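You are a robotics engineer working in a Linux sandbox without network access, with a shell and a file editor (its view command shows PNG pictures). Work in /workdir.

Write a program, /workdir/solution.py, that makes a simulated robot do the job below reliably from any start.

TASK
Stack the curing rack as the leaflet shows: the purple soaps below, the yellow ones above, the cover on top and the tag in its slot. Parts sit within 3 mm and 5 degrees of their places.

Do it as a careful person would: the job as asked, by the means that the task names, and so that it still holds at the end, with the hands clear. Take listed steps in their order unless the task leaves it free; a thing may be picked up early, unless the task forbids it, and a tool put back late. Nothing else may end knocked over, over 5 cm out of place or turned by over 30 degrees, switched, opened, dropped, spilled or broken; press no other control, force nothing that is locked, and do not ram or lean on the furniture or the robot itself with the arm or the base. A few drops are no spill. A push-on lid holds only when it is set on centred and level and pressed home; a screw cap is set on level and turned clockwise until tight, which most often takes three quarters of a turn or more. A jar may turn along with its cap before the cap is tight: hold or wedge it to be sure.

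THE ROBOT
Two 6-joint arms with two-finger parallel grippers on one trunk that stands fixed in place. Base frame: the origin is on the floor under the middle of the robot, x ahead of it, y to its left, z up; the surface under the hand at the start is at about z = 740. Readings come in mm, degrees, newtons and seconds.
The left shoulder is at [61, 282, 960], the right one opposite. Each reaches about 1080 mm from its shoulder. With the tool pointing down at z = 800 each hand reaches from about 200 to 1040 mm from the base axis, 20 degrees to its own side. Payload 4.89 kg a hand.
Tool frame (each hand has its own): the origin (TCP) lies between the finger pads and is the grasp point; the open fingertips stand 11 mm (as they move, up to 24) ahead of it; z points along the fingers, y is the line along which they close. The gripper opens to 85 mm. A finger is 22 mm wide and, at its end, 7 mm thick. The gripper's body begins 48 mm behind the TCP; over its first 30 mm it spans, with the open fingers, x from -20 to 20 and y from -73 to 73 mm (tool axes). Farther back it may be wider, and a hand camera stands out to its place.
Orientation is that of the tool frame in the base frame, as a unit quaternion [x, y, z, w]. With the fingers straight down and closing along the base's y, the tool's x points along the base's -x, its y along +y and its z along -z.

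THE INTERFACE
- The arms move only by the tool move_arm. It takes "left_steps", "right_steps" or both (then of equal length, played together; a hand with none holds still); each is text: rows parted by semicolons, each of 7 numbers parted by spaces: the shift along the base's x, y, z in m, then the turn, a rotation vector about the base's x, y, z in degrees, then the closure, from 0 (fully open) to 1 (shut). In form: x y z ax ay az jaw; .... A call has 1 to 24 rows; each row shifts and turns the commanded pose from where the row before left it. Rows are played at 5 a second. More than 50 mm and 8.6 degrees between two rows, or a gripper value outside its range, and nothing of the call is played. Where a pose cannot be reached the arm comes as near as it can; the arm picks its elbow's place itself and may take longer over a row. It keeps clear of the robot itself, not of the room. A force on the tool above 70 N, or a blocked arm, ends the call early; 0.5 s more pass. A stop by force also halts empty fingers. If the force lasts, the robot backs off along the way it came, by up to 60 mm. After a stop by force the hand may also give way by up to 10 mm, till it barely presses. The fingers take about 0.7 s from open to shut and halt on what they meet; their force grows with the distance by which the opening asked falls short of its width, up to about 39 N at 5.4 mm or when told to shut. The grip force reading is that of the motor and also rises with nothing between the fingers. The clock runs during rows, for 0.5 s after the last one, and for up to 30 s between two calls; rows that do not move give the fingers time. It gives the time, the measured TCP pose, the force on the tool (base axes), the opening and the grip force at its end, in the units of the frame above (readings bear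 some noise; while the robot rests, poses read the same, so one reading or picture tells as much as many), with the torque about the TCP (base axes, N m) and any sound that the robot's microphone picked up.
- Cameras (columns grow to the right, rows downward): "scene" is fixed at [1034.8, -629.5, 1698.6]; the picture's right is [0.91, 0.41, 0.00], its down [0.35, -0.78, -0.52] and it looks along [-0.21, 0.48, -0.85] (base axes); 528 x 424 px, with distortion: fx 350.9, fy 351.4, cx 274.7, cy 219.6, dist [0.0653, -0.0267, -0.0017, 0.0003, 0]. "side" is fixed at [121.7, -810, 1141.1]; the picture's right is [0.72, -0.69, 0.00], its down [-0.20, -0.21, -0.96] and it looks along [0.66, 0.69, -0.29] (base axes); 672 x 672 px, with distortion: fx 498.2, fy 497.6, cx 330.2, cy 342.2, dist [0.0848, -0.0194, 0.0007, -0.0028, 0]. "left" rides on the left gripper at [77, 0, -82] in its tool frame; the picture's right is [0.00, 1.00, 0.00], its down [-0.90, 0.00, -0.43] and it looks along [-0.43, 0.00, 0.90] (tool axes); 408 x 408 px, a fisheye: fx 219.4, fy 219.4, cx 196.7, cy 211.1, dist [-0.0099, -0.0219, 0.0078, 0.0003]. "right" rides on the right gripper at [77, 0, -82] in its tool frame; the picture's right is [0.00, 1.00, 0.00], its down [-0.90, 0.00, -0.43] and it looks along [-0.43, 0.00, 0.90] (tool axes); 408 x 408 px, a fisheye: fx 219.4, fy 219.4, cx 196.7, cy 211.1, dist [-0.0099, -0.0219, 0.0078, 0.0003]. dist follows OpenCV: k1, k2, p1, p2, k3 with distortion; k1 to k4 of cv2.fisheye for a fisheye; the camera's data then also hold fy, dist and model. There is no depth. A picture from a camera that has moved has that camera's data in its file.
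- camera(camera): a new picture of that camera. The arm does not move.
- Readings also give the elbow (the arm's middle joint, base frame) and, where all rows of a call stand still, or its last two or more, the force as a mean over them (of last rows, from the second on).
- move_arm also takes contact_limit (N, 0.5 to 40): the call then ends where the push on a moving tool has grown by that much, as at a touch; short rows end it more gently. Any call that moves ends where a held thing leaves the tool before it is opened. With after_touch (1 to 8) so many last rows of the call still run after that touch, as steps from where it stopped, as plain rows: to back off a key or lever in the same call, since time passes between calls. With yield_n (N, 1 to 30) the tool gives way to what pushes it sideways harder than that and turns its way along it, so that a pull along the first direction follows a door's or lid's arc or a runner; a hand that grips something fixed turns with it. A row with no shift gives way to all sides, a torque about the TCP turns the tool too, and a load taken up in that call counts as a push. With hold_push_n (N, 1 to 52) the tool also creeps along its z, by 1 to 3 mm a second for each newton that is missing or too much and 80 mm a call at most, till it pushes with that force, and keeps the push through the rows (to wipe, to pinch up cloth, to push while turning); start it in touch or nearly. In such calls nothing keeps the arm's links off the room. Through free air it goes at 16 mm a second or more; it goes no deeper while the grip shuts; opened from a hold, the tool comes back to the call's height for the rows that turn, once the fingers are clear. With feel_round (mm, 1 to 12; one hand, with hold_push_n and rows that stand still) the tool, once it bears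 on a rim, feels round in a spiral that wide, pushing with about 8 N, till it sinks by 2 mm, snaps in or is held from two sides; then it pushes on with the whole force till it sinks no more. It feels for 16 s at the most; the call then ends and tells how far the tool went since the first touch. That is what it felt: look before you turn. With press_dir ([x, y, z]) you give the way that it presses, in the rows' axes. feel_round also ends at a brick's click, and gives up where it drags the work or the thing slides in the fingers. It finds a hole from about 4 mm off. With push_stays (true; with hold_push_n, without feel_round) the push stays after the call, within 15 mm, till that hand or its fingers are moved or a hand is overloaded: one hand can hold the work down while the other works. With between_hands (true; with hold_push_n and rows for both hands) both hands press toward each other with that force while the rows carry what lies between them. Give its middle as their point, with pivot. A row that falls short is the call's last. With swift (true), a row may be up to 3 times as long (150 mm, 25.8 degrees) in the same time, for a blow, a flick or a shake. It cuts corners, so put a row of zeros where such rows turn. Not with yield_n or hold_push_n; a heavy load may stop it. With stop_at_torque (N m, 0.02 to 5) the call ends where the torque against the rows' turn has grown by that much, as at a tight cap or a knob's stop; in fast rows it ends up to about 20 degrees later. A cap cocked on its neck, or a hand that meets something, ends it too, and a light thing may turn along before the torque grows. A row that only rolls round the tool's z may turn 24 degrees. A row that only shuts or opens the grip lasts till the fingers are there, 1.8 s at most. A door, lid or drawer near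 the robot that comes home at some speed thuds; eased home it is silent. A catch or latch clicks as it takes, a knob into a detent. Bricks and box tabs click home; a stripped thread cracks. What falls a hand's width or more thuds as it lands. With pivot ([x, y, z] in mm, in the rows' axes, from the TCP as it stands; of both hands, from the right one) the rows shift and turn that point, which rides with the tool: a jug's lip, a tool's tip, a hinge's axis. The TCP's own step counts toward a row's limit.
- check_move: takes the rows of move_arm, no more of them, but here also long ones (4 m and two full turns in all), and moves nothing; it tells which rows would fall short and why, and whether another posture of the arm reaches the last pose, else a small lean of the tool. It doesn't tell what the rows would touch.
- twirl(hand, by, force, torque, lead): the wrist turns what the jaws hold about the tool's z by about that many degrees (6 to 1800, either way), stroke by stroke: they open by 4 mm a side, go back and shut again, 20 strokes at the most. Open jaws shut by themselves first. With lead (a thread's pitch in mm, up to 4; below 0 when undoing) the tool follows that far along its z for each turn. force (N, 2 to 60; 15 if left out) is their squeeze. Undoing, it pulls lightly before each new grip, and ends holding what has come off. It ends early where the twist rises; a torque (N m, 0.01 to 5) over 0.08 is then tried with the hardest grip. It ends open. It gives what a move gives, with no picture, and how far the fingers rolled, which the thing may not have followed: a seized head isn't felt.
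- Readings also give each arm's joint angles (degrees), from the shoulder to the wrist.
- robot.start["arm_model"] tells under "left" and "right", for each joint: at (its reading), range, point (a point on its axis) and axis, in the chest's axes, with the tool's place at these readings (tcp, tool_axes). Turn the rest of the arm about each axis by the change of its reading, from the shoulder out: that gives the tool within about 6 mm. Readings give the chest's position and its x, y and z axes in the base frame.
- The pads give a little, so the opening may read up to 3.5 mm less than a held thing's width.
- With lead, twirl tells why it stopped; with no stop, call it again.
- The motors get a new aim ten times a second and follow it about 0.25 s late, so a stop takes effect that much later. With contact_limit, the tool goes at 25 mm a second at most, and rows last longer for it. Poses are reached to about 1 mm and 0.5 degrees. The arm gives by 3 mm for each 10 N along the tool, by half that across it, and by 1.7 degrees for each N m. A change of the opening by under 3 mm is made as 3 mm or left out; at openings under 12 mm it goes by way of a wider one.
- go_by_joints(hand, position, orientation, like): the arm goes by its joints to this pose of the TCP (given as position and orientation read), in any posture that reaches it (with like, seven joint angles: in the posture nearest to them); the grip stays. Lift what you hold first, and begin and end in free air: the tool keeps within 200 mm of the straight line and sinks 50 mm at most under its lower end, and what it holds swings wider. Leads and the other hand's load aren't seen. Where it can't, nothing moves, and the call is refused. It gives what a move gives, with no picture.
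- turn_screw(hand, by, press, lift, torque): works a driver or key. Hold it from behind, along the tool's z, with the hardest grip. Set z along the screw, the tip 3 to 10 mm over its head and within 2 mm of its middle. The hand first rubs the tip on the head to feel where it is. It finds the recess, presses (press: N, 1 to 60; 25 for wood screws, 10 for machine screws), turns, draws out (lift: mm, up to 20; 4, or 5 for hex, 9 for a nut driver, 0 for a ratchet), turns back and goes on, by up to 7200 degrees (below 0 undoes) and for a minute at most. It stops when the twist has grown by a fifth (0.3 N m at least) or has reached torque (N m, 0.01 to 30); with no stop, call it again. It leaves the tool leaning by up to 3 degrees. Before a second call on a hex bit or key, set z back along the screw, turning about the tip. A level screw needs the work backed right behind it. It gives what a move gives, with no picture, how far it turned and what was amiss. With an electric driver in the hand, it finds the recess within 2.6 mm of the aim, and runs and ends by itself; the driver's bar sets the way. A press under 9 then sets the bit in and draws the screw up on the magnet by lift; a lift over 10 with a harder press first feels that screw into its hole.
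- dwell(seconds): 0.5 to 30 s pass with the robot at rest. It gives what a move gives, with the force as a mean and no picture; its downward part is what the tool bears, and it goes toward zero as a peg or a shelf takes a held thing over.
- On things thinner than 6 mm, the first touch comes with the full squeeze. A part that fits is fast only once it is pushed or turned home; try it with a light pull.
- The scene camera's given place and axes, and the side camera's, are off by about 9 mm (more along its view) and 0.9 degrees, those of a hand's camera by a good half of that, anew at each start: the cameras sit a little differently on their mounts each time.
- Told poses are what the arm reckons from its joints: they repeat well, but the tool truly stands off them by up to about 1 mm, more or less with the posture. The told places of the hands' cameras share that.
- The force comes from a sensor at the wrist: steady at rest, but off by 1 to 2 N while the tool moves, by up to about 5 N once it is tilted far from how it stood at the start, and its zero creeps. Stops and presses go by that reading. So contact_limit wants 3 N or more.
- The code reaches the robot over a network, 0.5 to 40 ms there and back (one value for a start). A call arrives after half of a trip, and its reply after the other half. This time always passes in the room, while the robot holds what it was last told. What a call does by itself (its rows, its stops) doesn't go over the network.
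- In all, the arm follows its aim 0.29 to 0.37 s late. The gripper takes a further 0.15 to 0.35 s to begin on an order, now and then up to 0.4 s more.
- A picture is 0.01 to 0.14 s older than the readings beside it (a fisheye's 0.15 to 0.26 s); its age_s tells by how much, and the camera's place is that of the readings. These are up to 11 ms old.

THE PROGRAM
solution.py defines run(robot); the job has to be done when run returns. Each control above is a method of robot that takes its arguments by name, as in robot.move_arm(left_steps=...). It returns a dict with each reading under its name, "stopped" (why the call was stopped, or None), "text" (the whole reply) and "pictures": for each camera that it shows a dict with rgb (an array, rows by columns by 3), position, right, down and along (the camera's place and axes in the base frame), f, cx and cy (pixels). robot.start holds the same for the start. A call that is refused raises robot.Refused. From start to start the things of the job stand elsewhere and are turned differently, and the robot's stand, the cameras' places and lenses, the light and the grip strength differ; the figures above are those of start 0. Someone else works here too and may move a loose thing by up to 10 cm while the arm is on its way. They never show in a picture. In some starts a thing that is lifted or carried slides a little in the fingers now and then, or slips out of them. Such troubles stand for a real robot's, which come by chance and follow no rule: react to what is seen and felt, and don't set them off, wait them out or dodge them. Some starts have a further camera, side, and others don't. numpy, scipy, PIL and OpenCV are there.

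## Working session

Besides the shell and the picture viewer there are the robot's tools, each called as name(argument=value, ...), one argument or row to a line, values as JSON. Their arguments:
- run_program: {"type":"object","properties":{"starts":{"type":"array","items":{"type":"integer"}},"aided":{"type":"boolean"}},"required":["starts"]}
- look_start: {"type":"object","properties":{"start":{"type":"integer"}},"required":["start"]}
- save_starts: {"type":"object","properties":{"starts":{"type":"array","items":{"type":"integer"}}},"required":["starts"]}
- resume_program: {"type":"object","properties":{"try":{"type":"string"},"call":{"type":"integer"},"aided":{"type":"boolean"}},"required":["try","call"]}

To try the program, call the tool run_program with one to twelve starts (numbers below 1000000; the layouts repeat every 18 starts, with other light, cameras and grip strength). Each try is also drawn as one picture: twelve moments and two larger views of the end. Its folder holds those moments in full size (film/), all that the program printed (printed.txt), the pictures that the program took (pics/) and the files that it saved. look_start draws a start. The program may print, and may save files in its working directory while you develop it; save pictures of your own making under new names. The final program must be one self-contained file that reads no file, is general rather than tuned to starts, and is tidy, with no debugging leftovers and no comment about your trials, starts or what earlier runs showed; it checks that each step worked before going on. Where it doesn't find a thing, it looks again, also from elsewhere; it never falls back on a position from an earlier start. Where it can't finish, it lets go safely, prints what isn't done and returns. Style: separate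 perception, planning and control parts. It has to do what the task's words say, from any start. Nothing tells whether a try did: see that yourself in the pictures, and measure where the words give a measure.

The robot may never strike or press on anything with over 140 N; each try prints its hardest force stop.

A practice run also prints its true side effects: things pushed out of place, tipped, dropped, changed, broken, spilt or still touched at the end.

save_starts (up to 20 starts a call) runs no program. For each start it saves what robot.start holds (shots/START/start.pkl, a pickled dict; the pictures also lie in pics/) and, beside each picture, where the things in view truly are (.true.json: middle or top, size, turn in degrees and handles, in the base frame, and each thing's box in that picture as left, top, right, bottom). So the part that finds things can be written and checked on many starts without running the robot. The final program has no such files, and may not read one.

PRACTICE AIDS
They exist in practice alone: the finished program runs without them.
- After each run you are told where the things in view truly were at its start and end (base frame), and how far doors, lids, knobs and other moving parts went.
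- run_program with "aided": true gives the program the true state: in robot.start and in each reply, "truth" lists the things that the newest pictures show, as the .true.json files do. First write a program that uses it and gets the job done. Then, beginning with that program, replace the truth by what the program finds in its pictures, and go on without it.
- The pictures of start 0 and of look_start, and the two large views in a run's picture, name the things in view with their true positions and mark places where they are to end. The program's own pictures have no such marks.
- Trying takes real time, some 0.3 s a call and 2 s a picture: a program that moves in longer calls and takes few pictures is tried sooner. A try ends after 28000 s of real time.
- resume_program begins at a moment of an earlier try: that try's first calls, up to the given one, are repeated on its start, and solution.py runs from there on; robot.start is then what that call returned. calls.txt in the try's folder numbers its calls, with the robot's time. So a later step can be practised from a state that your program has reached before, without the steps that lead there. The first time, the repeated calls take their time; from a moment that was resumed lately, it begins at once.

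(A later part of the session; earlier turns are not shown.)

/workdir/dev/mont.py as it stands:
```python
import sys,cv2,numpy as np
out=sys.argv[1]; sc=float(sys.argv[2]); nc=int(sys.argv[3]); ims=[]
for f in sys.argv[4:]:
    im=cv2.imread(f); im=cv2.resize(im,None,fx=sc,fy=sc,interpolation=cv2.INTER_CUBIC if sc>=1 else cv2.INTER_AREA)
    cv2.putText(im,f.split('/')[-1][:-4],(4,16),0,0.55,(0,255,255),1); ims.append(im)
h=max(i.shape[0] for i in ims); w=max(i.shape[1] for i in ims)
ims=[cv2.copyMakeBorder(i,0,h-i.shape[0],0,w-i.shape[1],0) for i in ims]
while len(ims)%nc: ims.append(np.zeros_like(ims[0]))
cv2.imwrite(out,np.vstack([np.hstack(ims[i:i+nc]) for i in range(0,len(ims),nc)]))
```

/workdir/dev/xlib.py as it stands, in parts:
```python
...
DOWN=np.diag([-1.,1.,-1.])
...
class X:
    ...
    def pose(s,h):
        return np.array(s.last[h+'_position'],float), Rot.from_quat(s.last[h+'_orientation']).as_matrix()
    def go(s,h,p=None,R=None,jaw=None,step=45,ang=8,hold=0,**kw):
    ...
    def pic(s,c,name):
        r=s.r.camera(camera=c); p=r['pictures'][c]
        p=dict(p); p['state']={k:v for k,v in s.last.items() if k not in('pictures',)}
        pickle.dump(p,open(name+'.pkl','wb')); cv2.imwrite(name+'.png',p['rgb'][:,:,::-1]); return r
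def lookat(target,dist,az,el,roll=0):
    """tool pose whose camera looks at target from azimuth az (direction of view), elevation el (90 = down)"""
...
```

View /workdir/tmp/a.png

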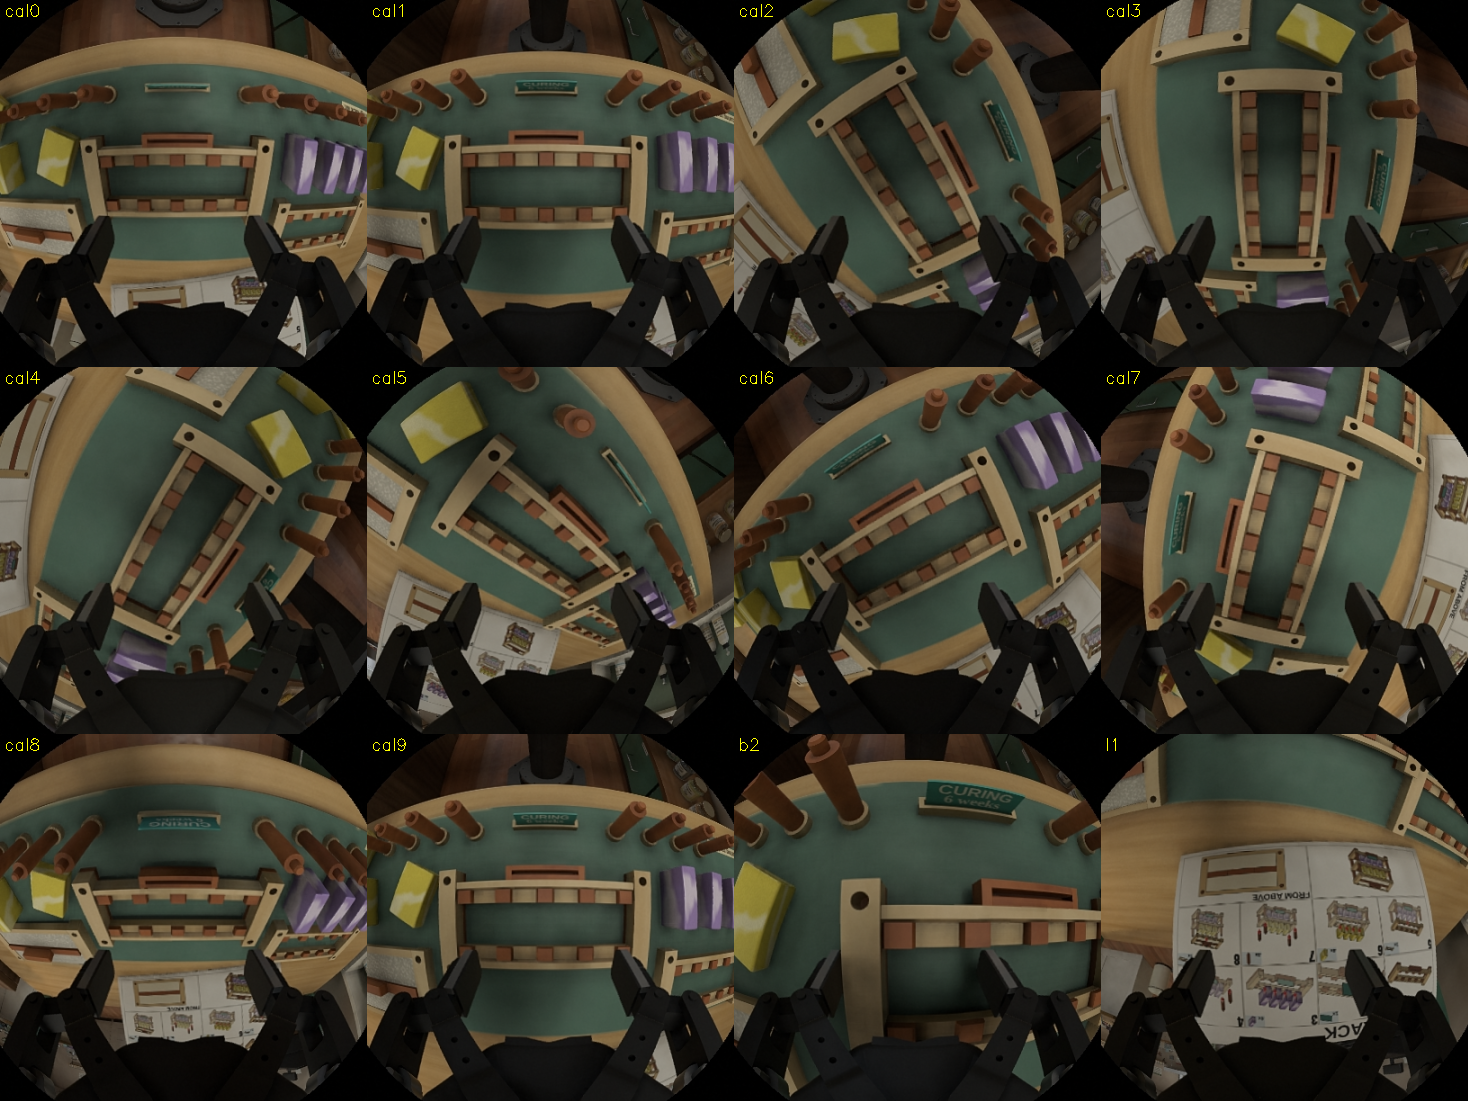

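View /workdir/tmp/b.png

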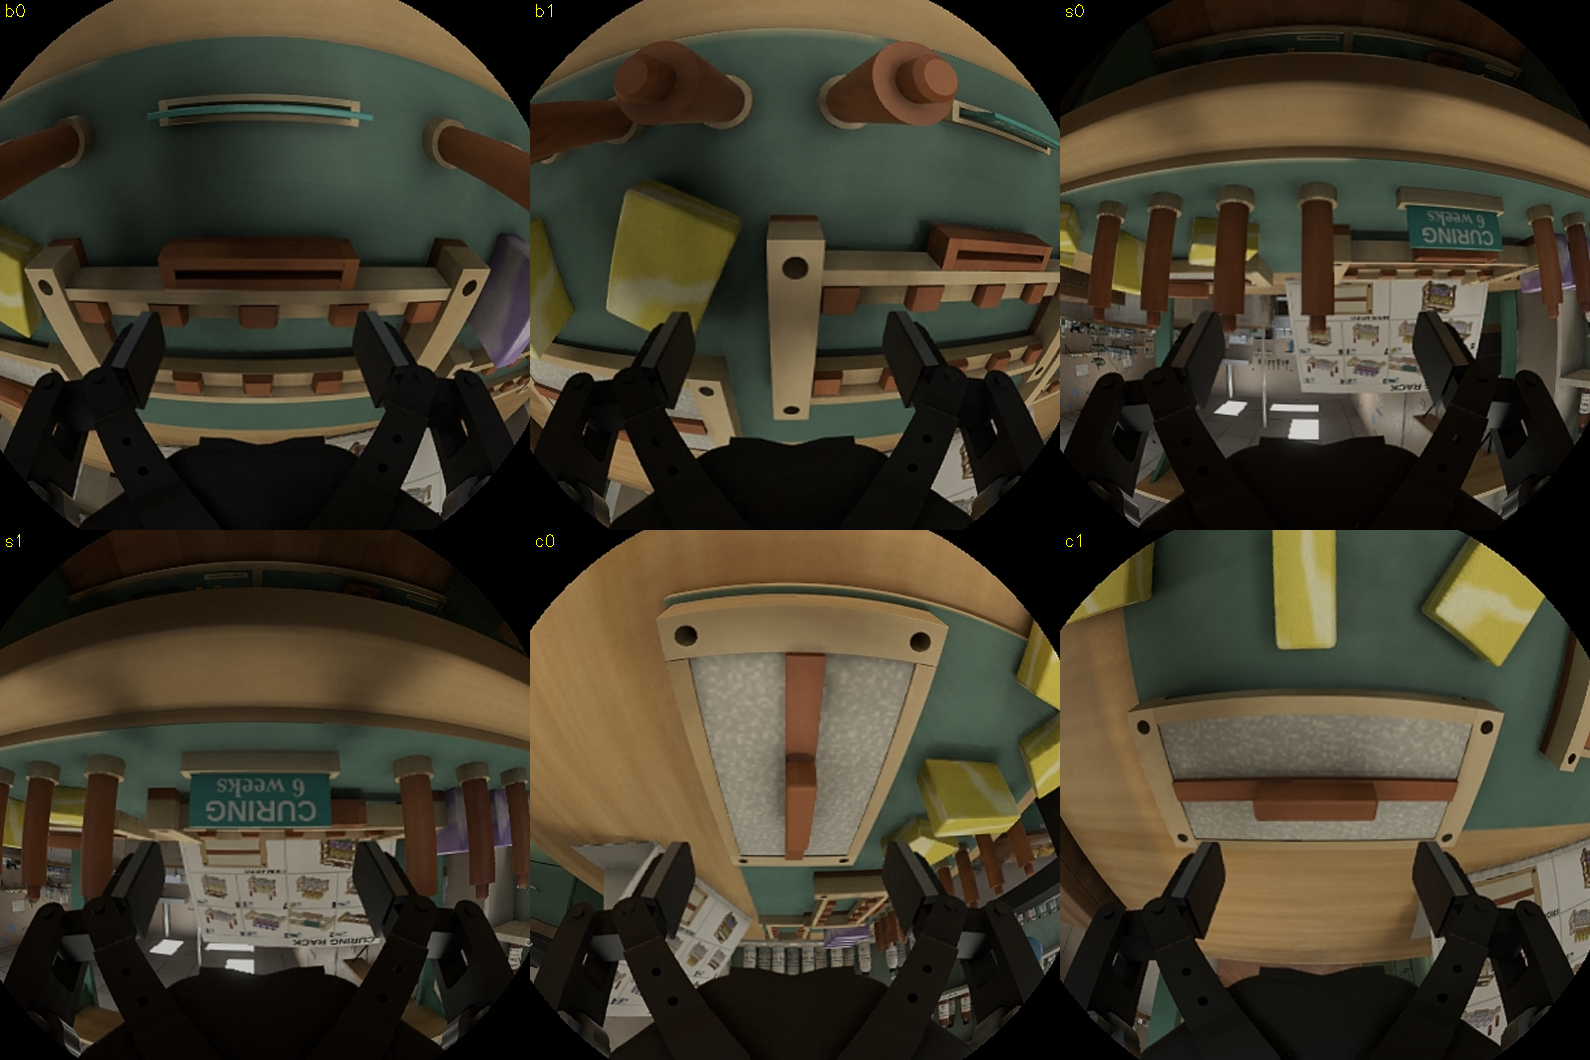

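```bash
cd /workdir && cat > dev/geo0.py <<'EOF'
import numpy as np, cv2, pickle
from scipy.spatial.transform import Rotation as Rot
from scipy.optimize import least_squares
def load(f): return pickle.load(open(f,'rb'))
def campose(p,m=np.zeros(6)):
    R=np.stack([p['right'],p['down'],p['along']],1).astype(float); R=Rot.from_matrix(R).as_matrix()
    return np.array(p['position'])+R@m[:3], R@Rot.from_rotvec(m[3:],degrees=True).as_matrix()
def proj(p,P,m=np.zeros(6)):
    c,R=campose(p,m); q=(np.asarray(P,float)-c)@R; r=np.hypot(q[...,0],q[...,1]); t=np.arctan2(r,q[...,2]); k=p['dist']
    s=t*(1+k[0]*t**2+k[1]*t**4+k[2]*t**6+k[3]*t**8)/np.maximum(r,1e-9)
    return np.stack([p['f']*s*q[...,0]+p['cx'],p['fy']*s*q[...,1]+p['cy']],-1)
def ray(p,uv,m=np.zeros(6)):
    c,R=campose(p,m); uv=np.asarray(uv,float); x=(uv[...,0]-p['cx'])/p['f']; y=(uv[...,1]-p['cy'])/p['fy']; d=np.hypot(x,y); t=d.copy(); k=p['dist']
    for _ in range(10): t=d/(1+k[0]*t**2+k[1]*t**4+k[2]*t**6+k[3]*t**8)
    s=np.sin(t)/np.maximum(d,1e-9)
    return c,np.stack([x*s,y*s,np.cos(t)],-1)@R.T
def ortho(p,o,ex,ey,xs,ys,m=np.zeros(6)):
    P=np.array(o)+xs[None,:,None]*np.array(ex)+ys[:,None,None]*np.array(ey)
    uv=proj(p,P,m).astype(np.float32); return cv2.remap(p['rgb'],uv[...,0],uv[...,1],cv2.INTER_CUBIC)
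def hole(p,c,m):
    c=np.array(c,float)
    for it in range(3):
        w=9 if it==0 else 7.5
        g=np.arange(-w,w+.01,.25); im=ortho(p,c,[1,0,0],[0,1,0],g,g,m).astype(float)[...,0]
        X,Y=np.meshgrid(g,g); r=np.hypot(X,Y); hi=np.median(im[(r>w-1.5)&(r<w)]); lo=np.percentile(im[r<w],3)
        if hi<1.6*lo: return None
        W=np.clip((hi-im)/(hi-lo)*2.5-.6,0,1)*(r<w)
        c[:2]+=[(W*X).sum()/W.sum(),(W*Y).sum()/W.sum()]
    return proj(p,c,m),2*np.sqrt(W.sum()/16/np.pi)
EOF
cat > dev/t1.py <<'EOF'
import sys; sys.path.insert(0,'dev')
from geo0 import *
V=[load(f'runs/004_start14/cal{i}.pkl') for i in range(10)]+[load('runs/004_start14/b0.pkl'),load('runs/004_start14/b1.pkl')]
H=np.array([[761+a*57,-17+b*120,783.] for a in(-1,1) for b in(-1,1)]); m=np.zeros(6)
for it in range(4):
    obs=[]
    for i,p in enumerate(V):
        for j in range(4):
            uv=proj(p,H[j],m)
            if np.hypot(*(uv-[197,211]))>215 or (uv[1]>235 and (abs(uv[0]-197)>68 or uv[1]>330)): continue
            o=hole(p,H[j],m)
            if o and 6<o[1]<13: obs.append((i,j,o[0],o[1]))
    f=lambda x:np.concatenate([proj(V[i],x[6:].reshape(4,3)[j],x[:6])-uv for i,j,uv,d in obs])
    r=least_squares(f,np.r_[m,H.ravel()],loss='soft_l1',f_scale=.3); m=r.x[:6]; H=r.x[6:].reshape(4,3)
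    print(len(obs),np.round(m,2),np.round(H,2).tolist(),np.sqrt(np.mean(r.fun**2)))
for o,e in zip(obs,r.fun.reshape(-1,2)): print(o[0],o[1],np.round(o[3],2),np.round(e,2),end=' | ')
print(np.sqrt(np.diag(np.linalg.inv(r.jac.T@r.jac)))*.2)
np.save('tmp/m14r.npy',m)
for p in V[:3]:
    s=p['state']; R=Rot.from_quat(s['right_orientation']).as_matrix(); c,C=campose(p); print((c-s['right_position'])@R, np.round(R.T@C,4).tolist())
EOF
python3 dev/t1.py
```

```text
23 [-1.22 16.29  3.37  2.7   0.41 -2.15] [[712.51, -133.76, 783.06], [705.29, 97.09, 786.49], [817.82, -129.06, 787.36], [814.84, 105.44, 772.19]] 1.2843399088589436
31 [-0.8   6.3  -2.7  -0.01  0.09 -0.04] [[707.88, -133.68, 782.17], [708.18, 101.71, 781.9], [815.08, -133.83, 783.0], [816.19, 101.92, 780.99]] 1.7420581780873352
36 [-1.73  5.71 -3.74 -0.2   0.25  0.05] [[707.75, -134.22, 782.04], [708.0, 101.82, 782.19], [815.75, -134.33, 782.14], [816.32, 102.02, 781.84]] 0.23969005905640497
36 [-1.73  5.71 -3.74 -0.2   0.25  0.05] [[707.75, -134.22, 782.04], [708.0, 101.81, 782.19], [815.75, -134.32, 782.14], [816.32, 102.02, 781.84]] 0.23966978925482382
0 0 10.59 [-0.18  0.05] | 0 1 10.81 [-0.09  0.05] | 1 0 10.73 [0.16 0.11] | 1 1 10.73 [0.56 0.11] | 2 0 10.86 [-0.17 -0.31] | 2 2 10.87 [-0.19 -0.18] | 2 3 10.75 [-0.02 -0.39] | 3 0 10.87 [-0.05 -0.09] | 3 1 10.5 [ 0.05 -0.25] | 3 2 11.04 [-0.01 -0.15] | 3 3 10.41 [-0.01 -0.01] | 4 0 10.98 [-0.2   0.28] | 4 1 10.62 [0.31 0.  ] | 4 2 10.95 [-0.1   0.16] | 5 0 10.86 [ 0.5  -0.18] | 5 1 10.22 [0.16 0.15] | 5 2 10.92 [ 0.1  -0.04] | 5 3 9.52 [0.29 0.06] | 6 0 10.78 [-0.02  0.12] | 6 1 10.99 [-0.26 -0.02] | 6 2 10.45 [0.04 0.11] | 6 3 10.94 [-0.16  0.02] | 7 0 10.89 [-0.09 -0.22] | 7 1 10.9 [-0.1  -0.26] | 7 2 10.71 [-0.09 -0.17] | 7 3 10.94 [ 0.22 -0.12] | 8 0 10.84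 [-0.16  0.11] | 8 1 10.7 [-0.14  0.31] | 8 2 10.09 [-0.02  0.15] | 8 3 9.93 [0.01 0.1 ] | 9 0 10.73 [1.11 0.25] | 9 1 10.98 [0.63 0.39] | 10 0 11.0 [-0.29 -0.04] | 10 1 11.14 [-0.28 -0.2 ] | 11 0 11.14 [0.01 0.09] | 11 2 10.84 [ 0.05 -0.04] | [0.35719153 0.29084443 0.38093663 0.06019749 0.08356733 0.06585277
 0.17060024 0.19121996 0.27413957 0.20436545 0.22948865 0.31197405
 0.2368581  0.16190257 0.29041867 0.2454734  0.32521366 0.4036341 ]
[ 75.90722559   0.12289024 -80.34511809] [[-0.0001, -0.9034, -0.4289], [1.0, -0.0003, 0.0002], [-0.0003, -0.4289, 0.9034]]
[ 75.7289875   -0.18529159 -81.09750995] [[0.0003, -0.9037, -0.4282], [1.0, 0.0003, 0.0002], [-0.0001, -0.4282, 0.9037]]
[ 75.94412459  -0.76718719 -80.79474837] [[0.001, -0.903, -0.4295], [1.0, 0.0004, 0.0014], [-0.0011, -0.4295, 0.903]]
```

```bash
cd /workdir && cat >> dev/geo0.py <<'EOF'
def gridded(p,o,ex,ey,xr,yr,m,res=.2,tick=10,gain=1.6):
    xs=np.arange(xr[0],xr[1],res); ys=np.arange(yr[0],yr[1],res)
    im=np.clip(ortho(p,o,ex,ey,xs,ys,m)[...,::-1]*gain,0,255).astype(np.uint8).copy()
    for x in range(int(np.ceil(xr[0]/tick))*tick,int(xr[1]),tick):
        u=int(round((x-xr[0])/res)); im[::4,u]=(255,255,255); cv2.putText(im,str(x),(u+1,10),0,.35,(0,255,255),1)
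    for y in range(int(np.ceil(yr[0]/tick))*tick,int(yr[1]),tick):
        u=int(round((y-yr[0])/res)); im[u,::4]=(255,255,255); cv2.putText(im,str(y),(0,u-1),0,.35,(0,255,255),1)
    return im
def sheet(ims,nc):
    h=max(i.shape[0] for i in ims); w=max(i.shape[1] for i in ims)
    ims=[cv2.copyMakeBorder(i,0,h-i.shape[0]+2,0,w-i.shape[1]+2,0) for i in ims]
    while len(ims)%nc: ims.append(np.zeros_like(ims[0]))
    return np.vstack([np.hstack(ims[i:i+nc]) for i in range(0,len(ims),nc)])
EOF
cat > dev/t2.py <<'EOF'
import sys; sys.path.insert(0,'dev')
from geo0 import *
m=np.load('tmp/m14r.npy'); L=lambda n:load(f'runs/004_start14/{n}.pkl')
o=np.array([761.96,-16.2,782.1])
ims=[gridded(L(n),o+[0,0,dz],[0,1,0],[1,0,0],(-140,50),(-80,72),m,res=.25) for n,dz in(('cal1',0),('b1',0),('cal3',0),('cal8',0))]
cv2.imwrite('tmp/a.png',sheet(ims,2))
EOF
python3 dev/t2.py
```

```text
(no output)
```

View /workdir/tmp/a.png

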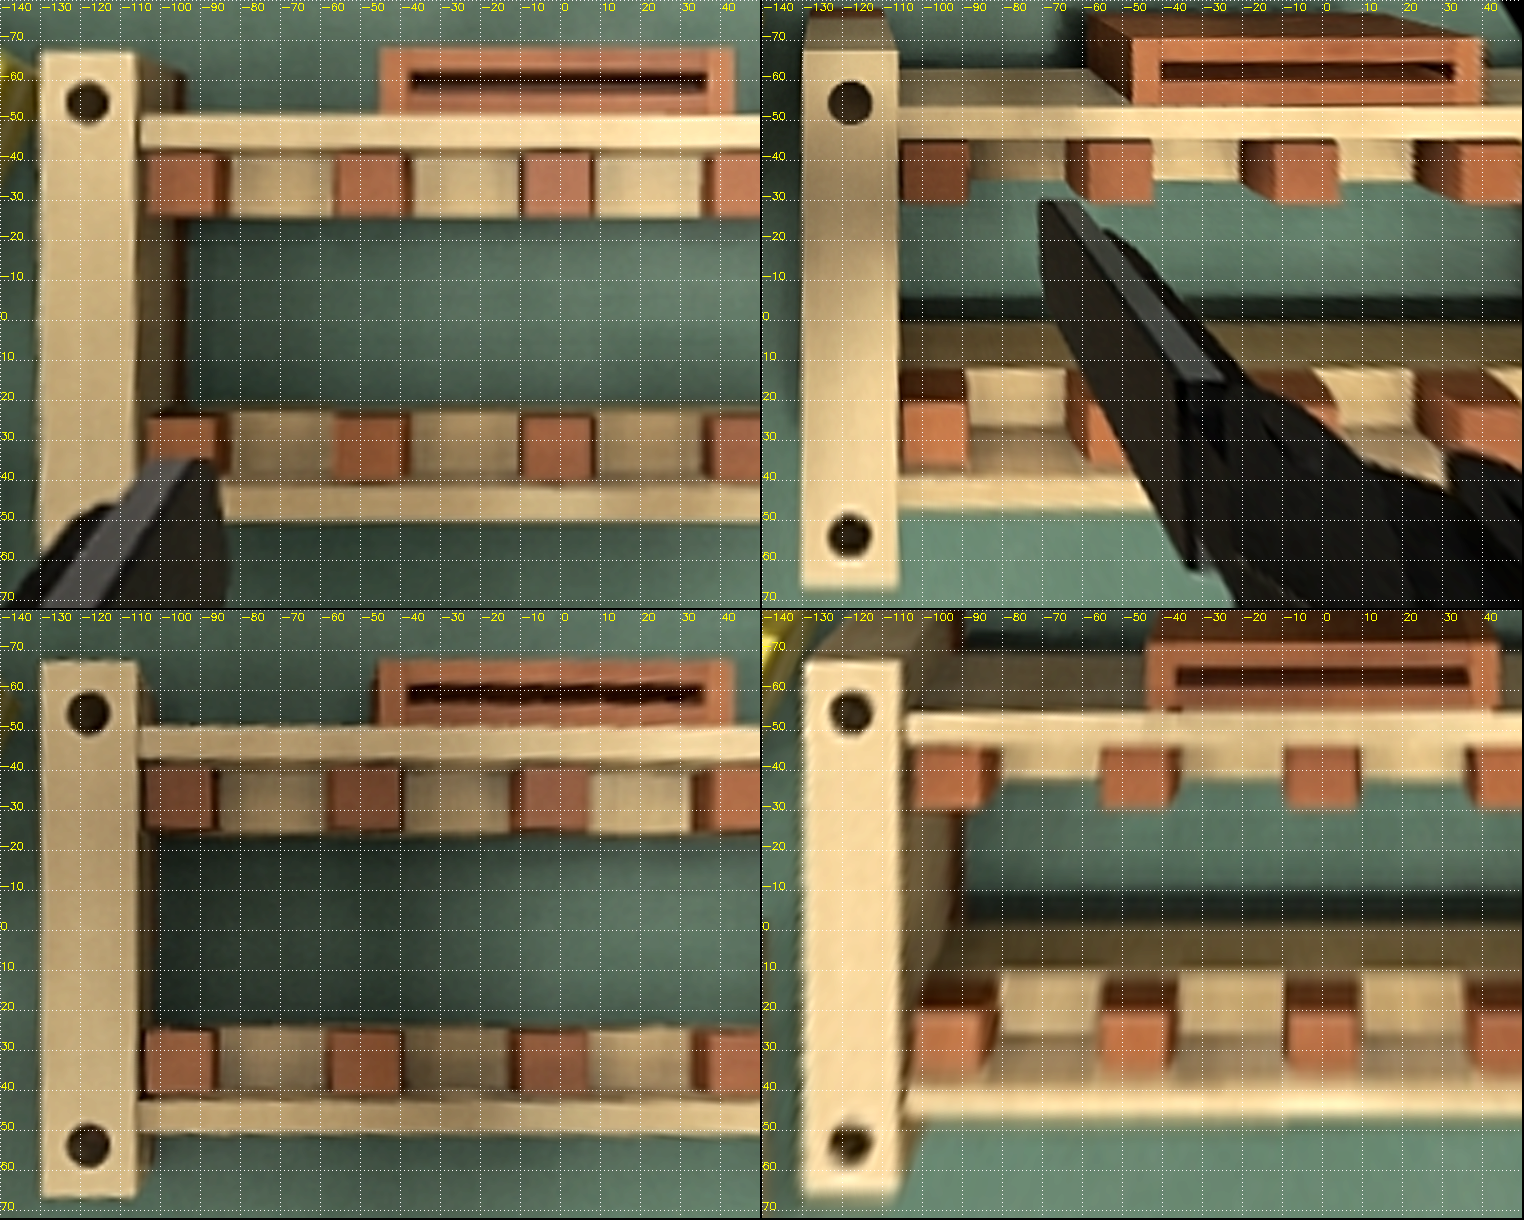

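```bash
cd /workdir && cat > dev/e1.py <<'EOF'
def run(robot):
    x=X(robot); h='right'
    def dw(t=.5):
        x.last=robot.dwell(seconds=t); print('  dwell',x.last[h+'_position'],x.last[h+'_orientation'],x.last[h+'_ft_force'],x.last[h+'_ft_torque'],x.last[h+'_grip_width'],x.last[h+'_grasp_force'])
    def cam():
        p=robot.camera(camera=h)['pictures'][h]; P,R=x.pose(h); print('  cam',np.round((p['position']-P)@R,2))
    x.go(h,[636,-111,920],DOWN,jaw=.5); cam(); dw(); cam(); dw(); cam(); dw(2); cam()
    x.go('left',*lookat([636,-111,880],200,-70,12))
    x.pic('left','g0')
    x.go(h,[635.5,-110.3,860],DOWN); dw(); x.pic(h,'p0')
    x.go(h,[635.5,-110.3,815],DOWN,step=15); dw(); x.pic(h,'p1')
    x.go(h,jaw=1,hold=5); dw(); x.pic(h,'p2')
    x.go(h,[635.5,-110.3,820],DOWN,step=2); dw()
    x.go(h,[635.5,-110.3,860],DOWN,step=10); dw();
    x.go(h,[635.5,-110.3,930],DOWN); dw(); x.pic(h,'p3'); x.pic('left','g1')
    H=np.array([707.75,-134.22,0])
    x.go(h,H+[0,0,930],DOWN)
    x.go(h,H+[0,0,853],DOWN); dw(); x.pic(h,'p4')
    for d in [(0,0),(.5,0),(1,0),(1.5,0),(2.5,0),(-.5,0),(-1,0),(-1.5,0),(0,.7),(0,1.4),(0,-.7),(0,-1.4)]:
        print('offset',d)
        x.go(h,H+[*d,852],DOWN,hold=2); dw()
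        x.go(h,H+[*d,836],DOWN,step=2,contact_limit=4); dw()
        x.go(h,x.pose(h)[0]*[1,1,0]+[0,0,852],DOWN,step=5)
    x.pic(h,'p5')
EOF
cat dev/xlib.py dev/e1.py > solution.py
```

```text
(no output)
```

run_program(
  starts=[14],
)

```text
start 14: the program ran to its end; ended at 99 s after 92 calls; force stops 0; side effects: wj rack post10 is still touched; picture: runs/005_start14/film.png
truly, at the start (base frame, mm): curing rack base middle [761.0, -17.0, 766.0], turned -90.0 degrees; fresh lavender soap middle [725.0, 164.0, 778.0], turned -87.0 degrees; rack post middle [637.0, 79.0, 795.0], turned -90.0 degrees; fresh lavender soap middle [725.0, 224.0, 778.0], turned -92.0 degrees; rack post middle [637.0, 134.0, 795.0], turned -90.0 degrees; fresh lavender soap middle [725.0, 284.0, 778.0], turned -89.0 degrees; rack post middle [637.0, 189.0, 795.0], turned -90.0 degrees; fresh lavender soap middle [726.0, 344.0, 778.0], turned -93.0 degrees; rack post middle [637.0, 244.0, 795.0], turned -90.0 degrees; fresh lemongrass soap middle [689.0, -454.0, 761.0], turned -90.0 degrees; rack post middle [636.0, -111.0, 795.0], turned -90.0 degrees; fresh lemongrass soap middle [718.0, -203.0, 762.0], turned -177.0 degrees; rack post middle [636.0, -166.0, 795.0], turned -90.0 degrees; fresh lemongrass soap middle [723.0, -316.0, 778.0], turned -89.0 degrees; rack post middle [636.0, -221.0, 795.0], turned -90.0 degrees; fresh lemongrass soap middle [627.0, -356.0, 762.0], turned 156.0 degrees
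truly, at the end (base frame, mm): curing rack base middle [761.0, -17.0, 766.0], turned -90.0 degrees; fresh lavender soap middle [725.0, 164.0, 778.0], turned -87.0 degrees; rack post middle [637.0, 79.0, 795.0], turned -90.0 degrees; fresh lavender soap middle [725.0, 224.0, 778.0], turned -92.0 degrees; rack post middle [637.0, 134.0, 795.0], turned -90.0 degrees; fresh lavender soap middle [725.0, 284.0, 778.0], turned -89.0 degrees; rack post middle [637.0, 189.0, 795.0], turned -90.0 degrees; fresh lavender soap middle [726.0, 344.0, 778.0], turned -93.0 degrees; rack post middle [637.0, 244.0, 795.0], turned -90.0 degrees; fresh lemongrass soap middle [689.0, -454.0, 761.0], turned -90.0 degrees; rack post middle [708.0, -136.0, 831.0], turned -90.0 degrees; fresh lemongrass soap middle [718.0, -203.0, 762.0], turned -177.0 degrees; rack post middle [636.0, -166.0, 795.0], turned -90.0 degrees; fresh lemongrass soap middle [723.0, -316.0, 778.0], turned -89.0 degrees; rack post middle [636.0, -221.0, 795.0], turned -90.0 degrees; fresh lemongrass soap middle [627.0, -356.0, 762.0], turned 156.0 degrees
[-0.2, 0.0, 0.1] [-0.03, -0.01, 0.02] 20.0 29.9
right t 82.4 at [ 708.  -133.3  851.8] err [ 0.1  0.2 -0.2] ang 0.26 F [-0.2, 0.2, -0.2] T [0.01, -0.05, 0.02] w 20.0 29.9 []
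offset (0, 1.4)
right t 83.7 at [ 707.8 -133.1  852.6] err [ 0.05 -0.28  0.6 ] ang 0.34 F [-0.5, 0.4, -0.7] T [-0.02, -0.09, 0.0] w 20.0 29.6 []
  dwell [707.8, -133.1, 852.6] [0.0, 1.0, -0.003, 0.0] [-0.6, 0.2, -0.7] [0.01, -0.11, 0.0] 20.0 30.1
STOPPED stopped in row 5 (right hand): the force on the tool changed by as much as was asked; the commanded pose now lies on the row's line, as far along as the tool got
right t 86.2 at [ 707.6 -133.4  847.9] err [-0.15 -0.58 11.9 ] ang 0.34 F [-0.5, -0.1, 0.3] T [0.03, -0.07, 0.03] w 20.0 29.7 []
  dwell [707.6, -133.3, 847.9] [0.0, 1.0, -0.003, 0.0] [-0.7, -0.2, 0.2] [0.03, -0.07, 0.04] 20.0 30.3
right t 88.0 at [ 707.7 -133.2  852. ] err [0.1 0.1 0. ] ang 0.26 F [-0.3, 0.1, -0.4] T [0.02, -0.06, 0.01] w 20.0 30.4 []
offset (0, -0.7)
right t 89.3 at [ 707.6 -134.3  851.9] err [-0.15  0.62 -0.1 ] ang 0.26 F [-0.5, 0.2, -0.1] T [0.0, -0.08, 0.0] w 20.0 30.0 []
  dwell [707.6, -134.3, 851.9] [0.0, 1.0, 0.002, 0.001] [-0.4, 0.3, -0.1] [-0.01, -0.07, 0.0] 20.0 29.4
STOPPED stopped in row 5 (right hand): the force on the tool changed by as much as was asked; the commanded pose now lies on the row's line, as far along as the tool got
right t 91.9 at [ 707.3 -135.   847.5] err [-0.45 -0.08 11.5 ] ang 0.34 F [-0.1, 0.0, -0.3] T [0.03, -0.03, 0.02] w 20.0 29.4 []
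  dwell [707.3, -134.9, 847.6] [0.0, 1.0, -0.003, 0.0] [-0.2, -0.2, -0.2] [0.05, -0.04, 0.02] 20.0 29.2
right t 93.7 at [ 707.4 -134.8  851.5] err [ 0.1  0.1 -0.5] ang 0.26 F [-0.2, 0.1, -0.6] T [0.01, -0.02, 0.01] w 20.0 29.9 []
offset (0, -1.4)
right t 95.0 at [ 708.3 -136.   852.3] err [ 0.55 -0.38  0.3 ] ang 0.51 F [-0.4, 0.1, -0.4] T [0.01, -0.05, 0.02] w 20.0 30.0 []
  dwell [708.3, -136.0, 852.4] [0.0, 1.0, -0.002, -0.004] [-0.3, 0.2, -0.5] [0.0, -0.04, 0.02] 20.0 29.7
STOPPED stopped in row 5 (right hand): the force on the tool changed by as much as was asked; the commanded pose now lies on the row's line, as far along as the tool got
right t 97.6 at [ 707.5 -135.5  847.8] err [-0.25  0.12 11.8 ] ang 0.34 F [-1.1, 0.6, -0.7] T [0.09, -0.04, 0.04] w 20.0 29.8 []
  dwell [707.7, -135.6, 848.2] [0.0, 1.0, 0.002, 0.001] [-0.6, 0.0, 0.0] [0.03, -0.07, 0.04] 20.0 29.3
right t 99.4 at [ 707.8 -135.7  852.1] err [ 0.1 -0.1  0.1] ang 0.34 F [-0.4, 0.0, 0.1] T [0.02, -0.07, 0.0] w 20.0 30.0 []
```

```bash
cd /workdir; f=runs/005_start14; head -28 $f/printed.txt | cut -c1-150; grep -A4 offset $f/printed.txt | grep -v STOPPED | grep -v dwell | cut -c1-110; grep -A1 STOPPED $f/printed.txt | grep right.t | cut -c1-130;  python3 dev/mont.py tmp/b.png 1.2 3 $f/g0.png $f/g1.png $f/p1.png $f/p2.png $f/p3.png $f/p4.png
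```

```text
right t 2.0 at [ 635.4 -111.   920. ] err [-0.6  0.   0. ] ang 0.11 F [-0.5, 0.0, 0.5] T [0.01, -0.06, 0.01] w 42.3 0.1 []
  cam [ 76.2    0.44 -80.6 ]
  dwell [635.4, -111.2, 920.1] [0.0, 1.0, 0.001, 0.001] [-0.2, -0.3, 0.2] [0.06, -0.02, 0.03] 42.3 0.0
  cam [ 75.74   0.56 -80.55]
  dwell [635.5, -111.2, 920.1] [0.0, 1.0, 0.0, 0.001] [-0.1, -0.2, 0.1] [0.05, -0.01, 0.02] 42.3 0.1
  cam [ 75.84   0.4  -80.55]
  dwell [635.5, -111.2, 920.1] [0.0, 1.0, 0.0, 0.001] [-0.2, -0.2, 0.2] [0.05, -0.02, 0.02] 42.3 0.0
  cam [ 75.84   0.4  -80.55]
left t 9.7 at [607.7 -31.5 932.2] err [ 0.32  0.86 -0.47] ang 0.18 F [0.8, 0.3, -1.5] T [-0.13, 0.13, 0.0] w 85.3 0.1 []
right t 10.8 at [ 635.2 -109.8  859.8] err [-0.3  0.5 -0.2] ang 0.11 F [-0.2, -0.3, 0.4] T [0.07, -0.03, 0.01] w 42.3 0.1 []
  dwell [635.3, -110.0, 859.6] [0.0, 1.0, 0.0, -0.002] [-0.4, 0.0, 0.3] [0.02, -0.06, 0.0] 42.3 0.0
right t 13.1 at [ 635.4 -109.7  815.4] err [-0.1  0.6  0.4] ang 0.23 F [0.1, 0.3, 0.7] T [-0.03, 0.01, 0.01] w 42.3 0.1 []
  dwell [635.3, -109.8, 815.5] [0.0, 1.0, 0.0, -0.002] [0.2, 0.2, 0.6] [-0.01, 0.01, 0.01] 42.3 0.1
right t 16.4 at [ 635.3 -109.9  815.6] err [ 0.  -0.1  0.1] ang 0.58 F [-0.2, -0.4, 0.7] T [-0.01, -0.03, 0.02] w 20.0 29.8 []
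  dwell [635.3, -109.9, 815.6] [0.0, 1.0, -0.001, 0.003] [0.0, -0.4, 0.9] [-0.02, -0.03, 0.02] 20.0 30.3
right t 18.7 at [ 636.  -111.2  819.8] err [ 0.5 -0.9 -0.2] ang 0.23 F [-0.6, 0.2, -0.2] T [0.01, -0.09, 0.0] w 20.0 30.3 []
  dwell [636.0, -111.2, 819.7] [0.0, 1.0, -0.001, -0.002] [-0.7, 0.3, -0.3] [-0.01, -0.1, 0.0] 20.0 30.3
right t 21.3 at [ 635.2 -109.9  860.7] err [-0.3  0.4  0.7] ang 0.26 F [-0.1, 0.3, -0.7] T [-0.02, -0.03, 0.0] w 20.0 30.1 []
  dwell [635.2, -109.9, 860.6] [0.0, 1.0, -0.001, -0.002] [0.0, 0.3, -0.6] [-0.02, -0.01, 0.0] 20.0 30.5
right t 23.4 at [ 635.8 -110.   929.9] err [ 0.3  0.3 -0.1] ang 0.34 F [-0.2, 0.0, -0.8] T [0.02, -0.03, 0.02] w 20.0 29.9 []
  dwell [635.7, -109.9, 929.9] [0.0, 1.0, 0.003, 0.0] [-0.2, 0.0, -0.4] [0.04, -0.02, 0.01] 20.0 29.8
right t 25.7 at [ 708.  -134.4  929.8] err [ 0.25 -0.18 -0.2 ] ang 0.51 F [-0.2, 0.4, -0.3] T [-0.05, -0.05, 0.02] w 20.0 30.3 []
right t 26.7 at [ 707.8 -134.   853. ] err [0.05 0.22 0.  ] ang 0.34 F [-0.6, 0.1, 0.2] T [0.01, -0.08, 0.0] w 20.0 29.8 []
  dwell [707.8, -134.1, 853.2] [0.0, 1.0, 0.003, 0.0] [-0.5, 0.1, -0.2] [0.0, -0.08, 0.01] 20.0 29.8
offset (0, 0)
right t 29.0 at [ 707.6 -133.9  851.8] err [-0.15  0.32 -0.2 ] ang 0.16 F [-0.4, 0.2, 0.2] T [-0.02, -0.05, 0.0] w 20.0 30.4 []
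  dwell [707.6, -133.9, 851.9] [0.0, 1.0, -0.001, -0.001] [-0.3, 0.5, 0.1] [-0.05, -0.05, 0.01] 20.0 29.8
STOPPED stopped in row 8 (right hand): the force on the tool changed by as much as was asked; the commanded pose now lies on the row's line, as far al
offset (0, 0)
right t 29.0 at [ 707.6 -133.9  851.8] err [-0.15  0.32 -0.2 ] ang 0.16 F [-0.4, 0.2, 0.2] T [-0.02, -0.05, 0.
right t 32.4 at [ 707.2 -134.2  838.8] err [-0.55  0.02  2.8 ] ang 0.16 F [-0.1, 0.2, 1.1] T [-0.01, -0.02, 0.
--
offset (0.5, 0)
right t 35.9 at [ 708.3 -134.5  851.6] err [ 0.05 -0.28 -0.4 ] ang 0.46 F [-0.7, 0.1, -0.2] T [0.02, -0.11, 0.
right t 38.4 at [ 707.7 -134.2  847.9] err [-0.55  0.02 11.9 ] ang 0.34 F [-0.2, -0.3, -0.3] T [0.07, -0.03, 0
--
offset (1, 0)
right t 41.5 at [ 708.4 -134.4  852.6] err [-0.35 -0.18  0.6 ] ang 0.49 F [-0.2, -0.1, -0.4] T [0.05, -0.03, 0
right t 44.1 at [ 707.8 -134.2  848.2] err [-0.95  0.02 12.2 ] ang 0.41 F [-0.1, 0.2, -0.5] T [0.0, -0.01, 0.0
--
offset (1.5, 0)
right t 47.1 at [ 709.2 -134.4  852.3] err [-0.05 -0.18  0.3 ] ang 0.26 F [-0.5, 0.8, -0.7] T [-0.09, -0.08, 0
right t 49.5 at [ 709.4 -134.4  849.7] err [ 0.15 -0.18 13.7 ] ang 0.26 F [-0.1, 0.4, 0.5] T [-0.02, -0.05, 0.
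--
offset (2.5, 0)
right t 52.6 at [ 710.4 -134.6  852.7] err [ 0.15 -0.38  0.7 ] ang 0.47 F [-0.6, 0.2, -0.4] T [0.01, -0.1, 0.0
right t 55.0 at [ 710.5 -134.5  849.7] err [ 0.25 -0.28 13.7 ] ang 0.47 F [-0.4, 0.0, 0.9] T [0.02, 0.0, 0.01]
--
offset (-0.5, 0)
right t 58.0 at [ 707.2 -134.2  852.7] err [-0.05  0.02  0.7 ] ang 0.26 F [-0.1, 0.1, 0.0] T [0.0, 0.0, 0.01] 
right t 61.7 at [ 707.  -134.3  838.7] err [-0.25 -0.08  2.7 ] ang 0.26 F [-0.4, 0.2, 0.7] T [-0.01, -0.07, 0.
--
offset (-1, 0)
right t 65.2 at [ 707.  -134.2  852.3] err [0.25 0.02 0.3 ] ang 0.57 F [-0.6, 0.3, -0.4] T [-0.01, -0.1, 0.01]
right t 68.8 at [ 707.4 -134.1  838.7] err [0.65 0.12 2.7 ] ang 0.26 F [-0.1, 0.1, 1.2] T [-0.01, -0.05, 0.02]
--
offset (-1.5, 0)
right t 72.3 at [ 706.9 -134.9  852.1] err [ 0.65 -0.68  0.1 ] ang 0.26 F [-0.5, 0.6, -0.7] T [-0.05, -0.05, 0
right t 75.0 at [ 706.1 -134.1  847.9] err [-0.15  0.12 11.9 ] ang 0.32 F [-0.3, -0.1, -0.5] T [0.04, -0.06, 0
--
offset (0, 0.7)
right t 78.0 at [ 708.1 -134.3  852.4] err [ 0.35 -0.78  0.4 ] ang 0.32 F [-0.3, 0.2, -0.7] T [0.0, -0.03, 0.0
right t 80.6 at [ 707.9 -133.5  848.4] err [ 0.15  0.02 12.4 ] ang 0.34 F [-0.6, 0.2, 0.2] T [-0.01, -0.09, 0.
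--
offset (0, 1.4)
right t 83.7 at [ 707.8 -133.1  852.6] err [ 0.05 -0.28  0.6 ] ang 0.34 F [-0.5, 0.4, -0.7] T [-0.02, -0.09, 0
right t 86.2 at [ 707.6 -133.4  847.9] err [-0.15 -0.58 11.9 ] ang 0.34 F [-0.5, -0.1, 0.3] T [0.03, -0.07, 0.
--
offset (0, -0.7)
right t 89.3 at [ 707.6 -134.3  851.9] err [-0.15  0.62 -0.1 ] ang 0.26 F [-0.5, 0.2, -0.1] T [0.0, -0.08, 0.0
right t 91.9 at [ 707.3 -135.   847.5] err [-0.45 -0.08 11.5 ] ang 0.34 F [-0.1, 0.0, -0.3] T [0.03, -0.03, 0.
--
offset (0, -1.4)
right t 95.0 at [ 708.3 -136.   852.3] err [ 0.55 -0.38  0.3 ] ang 0.51 F [-0.4, 0.1, -0.4] T [0.01, -0.05, 0.
right t 97.6 at [ 707.5 -135.5  847.8] err [-0.25  0.12 11.8 ] ang 0.34 F [-1.1, 0.6, -0.7] T [0.09, -0.04, 0.
right t 32.4 at [ 707.2 -134.2  838.8] err [-0.55  0.02  2.8 ] ang 0.16 F [-0.1, 0.2, 1.1] T [-0.01, -0.02, 0.02] w 20.0 29.6 []
right t 38.4 at [ 707.7 -134.2  847.9] err [-0.55  0.02 11.9 ] ang 0.34 F [-0.2, -0.3, -0.3] T [0.07, -0.03, 0.02] w 20.0 29.7 []
right t 44.1 at [ 707.8 -134.2  848.2] err [-0.95  0.02 12.2 ] ang 0.41 F [-0.1, 0.2, -0.5] T [0.0, -0.01, 0.0] w 20.0 30.0 []
right t 49.5 at [ 709.4 -134.4  849.7] err [ 0.15 -0.18 13.7 ] ang 0.26 F [-0.1, 0.4, 0.5] T [-0.02, -0.05, 0.01] w 20.0 29.5 []
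right t 55.0 at [ 710.5 -134.5  849.7] err [ 0.25 -0.28 13.7 ] ang 0.47 F [-0.4, 0.0, 0.9] T [0.02, 0.0, 0.01] w 20.0 29.7 []
right t 61.7 at [ 707.  -134.3  838.7] err [-0.25 -0.08  2.7 ] ang 0.26 F [-0.4, 0.2, 0.7] T [-0.01, -0.07, 0.01] w 20.0 29.9 []
right t 68.8 at [ 707.4 -134.1  838.7] err [0.65 0.12 2.7 ] ang 0.26 F [-0.1, 0.1, 1.2] T [-0.01, -0.05, 0.02] w 20.0 29.7 []
right t 75.0 at [ 706.1 -134.1  847.9] err [-0.15  0.12 11.9 ] ang 0.32 F [-0.3, -0.1, -0.5] T [0.04, -0.06, 0.0] w 20.0 29.6 []
right t 80.6 at [ 707.9 -133.5  848.4] err [ 0.15  0.02 12.4 ] ang 0.34 F [-0.6, 0.2, 0.2] T [-0.01, -0.09, 0.03] w 20.0 29.4 []
right t 86.2 at [ 707.6 -133.4  847.9] err [-0.15 -0.58 11.9 ] ang 0.34 F [-0.5, -0.1, 0.3] T [0.03, -0.07, 0.03] w 20.0 29.7 []
right t 91.9 at [ 707.3 -135.   847.5] err [-0.45 -0.08 11.5 ] ang 0.34 F [-0.1, 0.0, -0.3] T [0.03, -0.03, 0.02] w 20.0 29.4 []
right t 97.6 at [ 707.5 -135.5  847.8] err [-0.25  0.12 11.8 ] ang 0.34 F [-1.1, 0.6, -0.7] T [0.09, -0.04, 0.04] w 20.0 29.8 []
```

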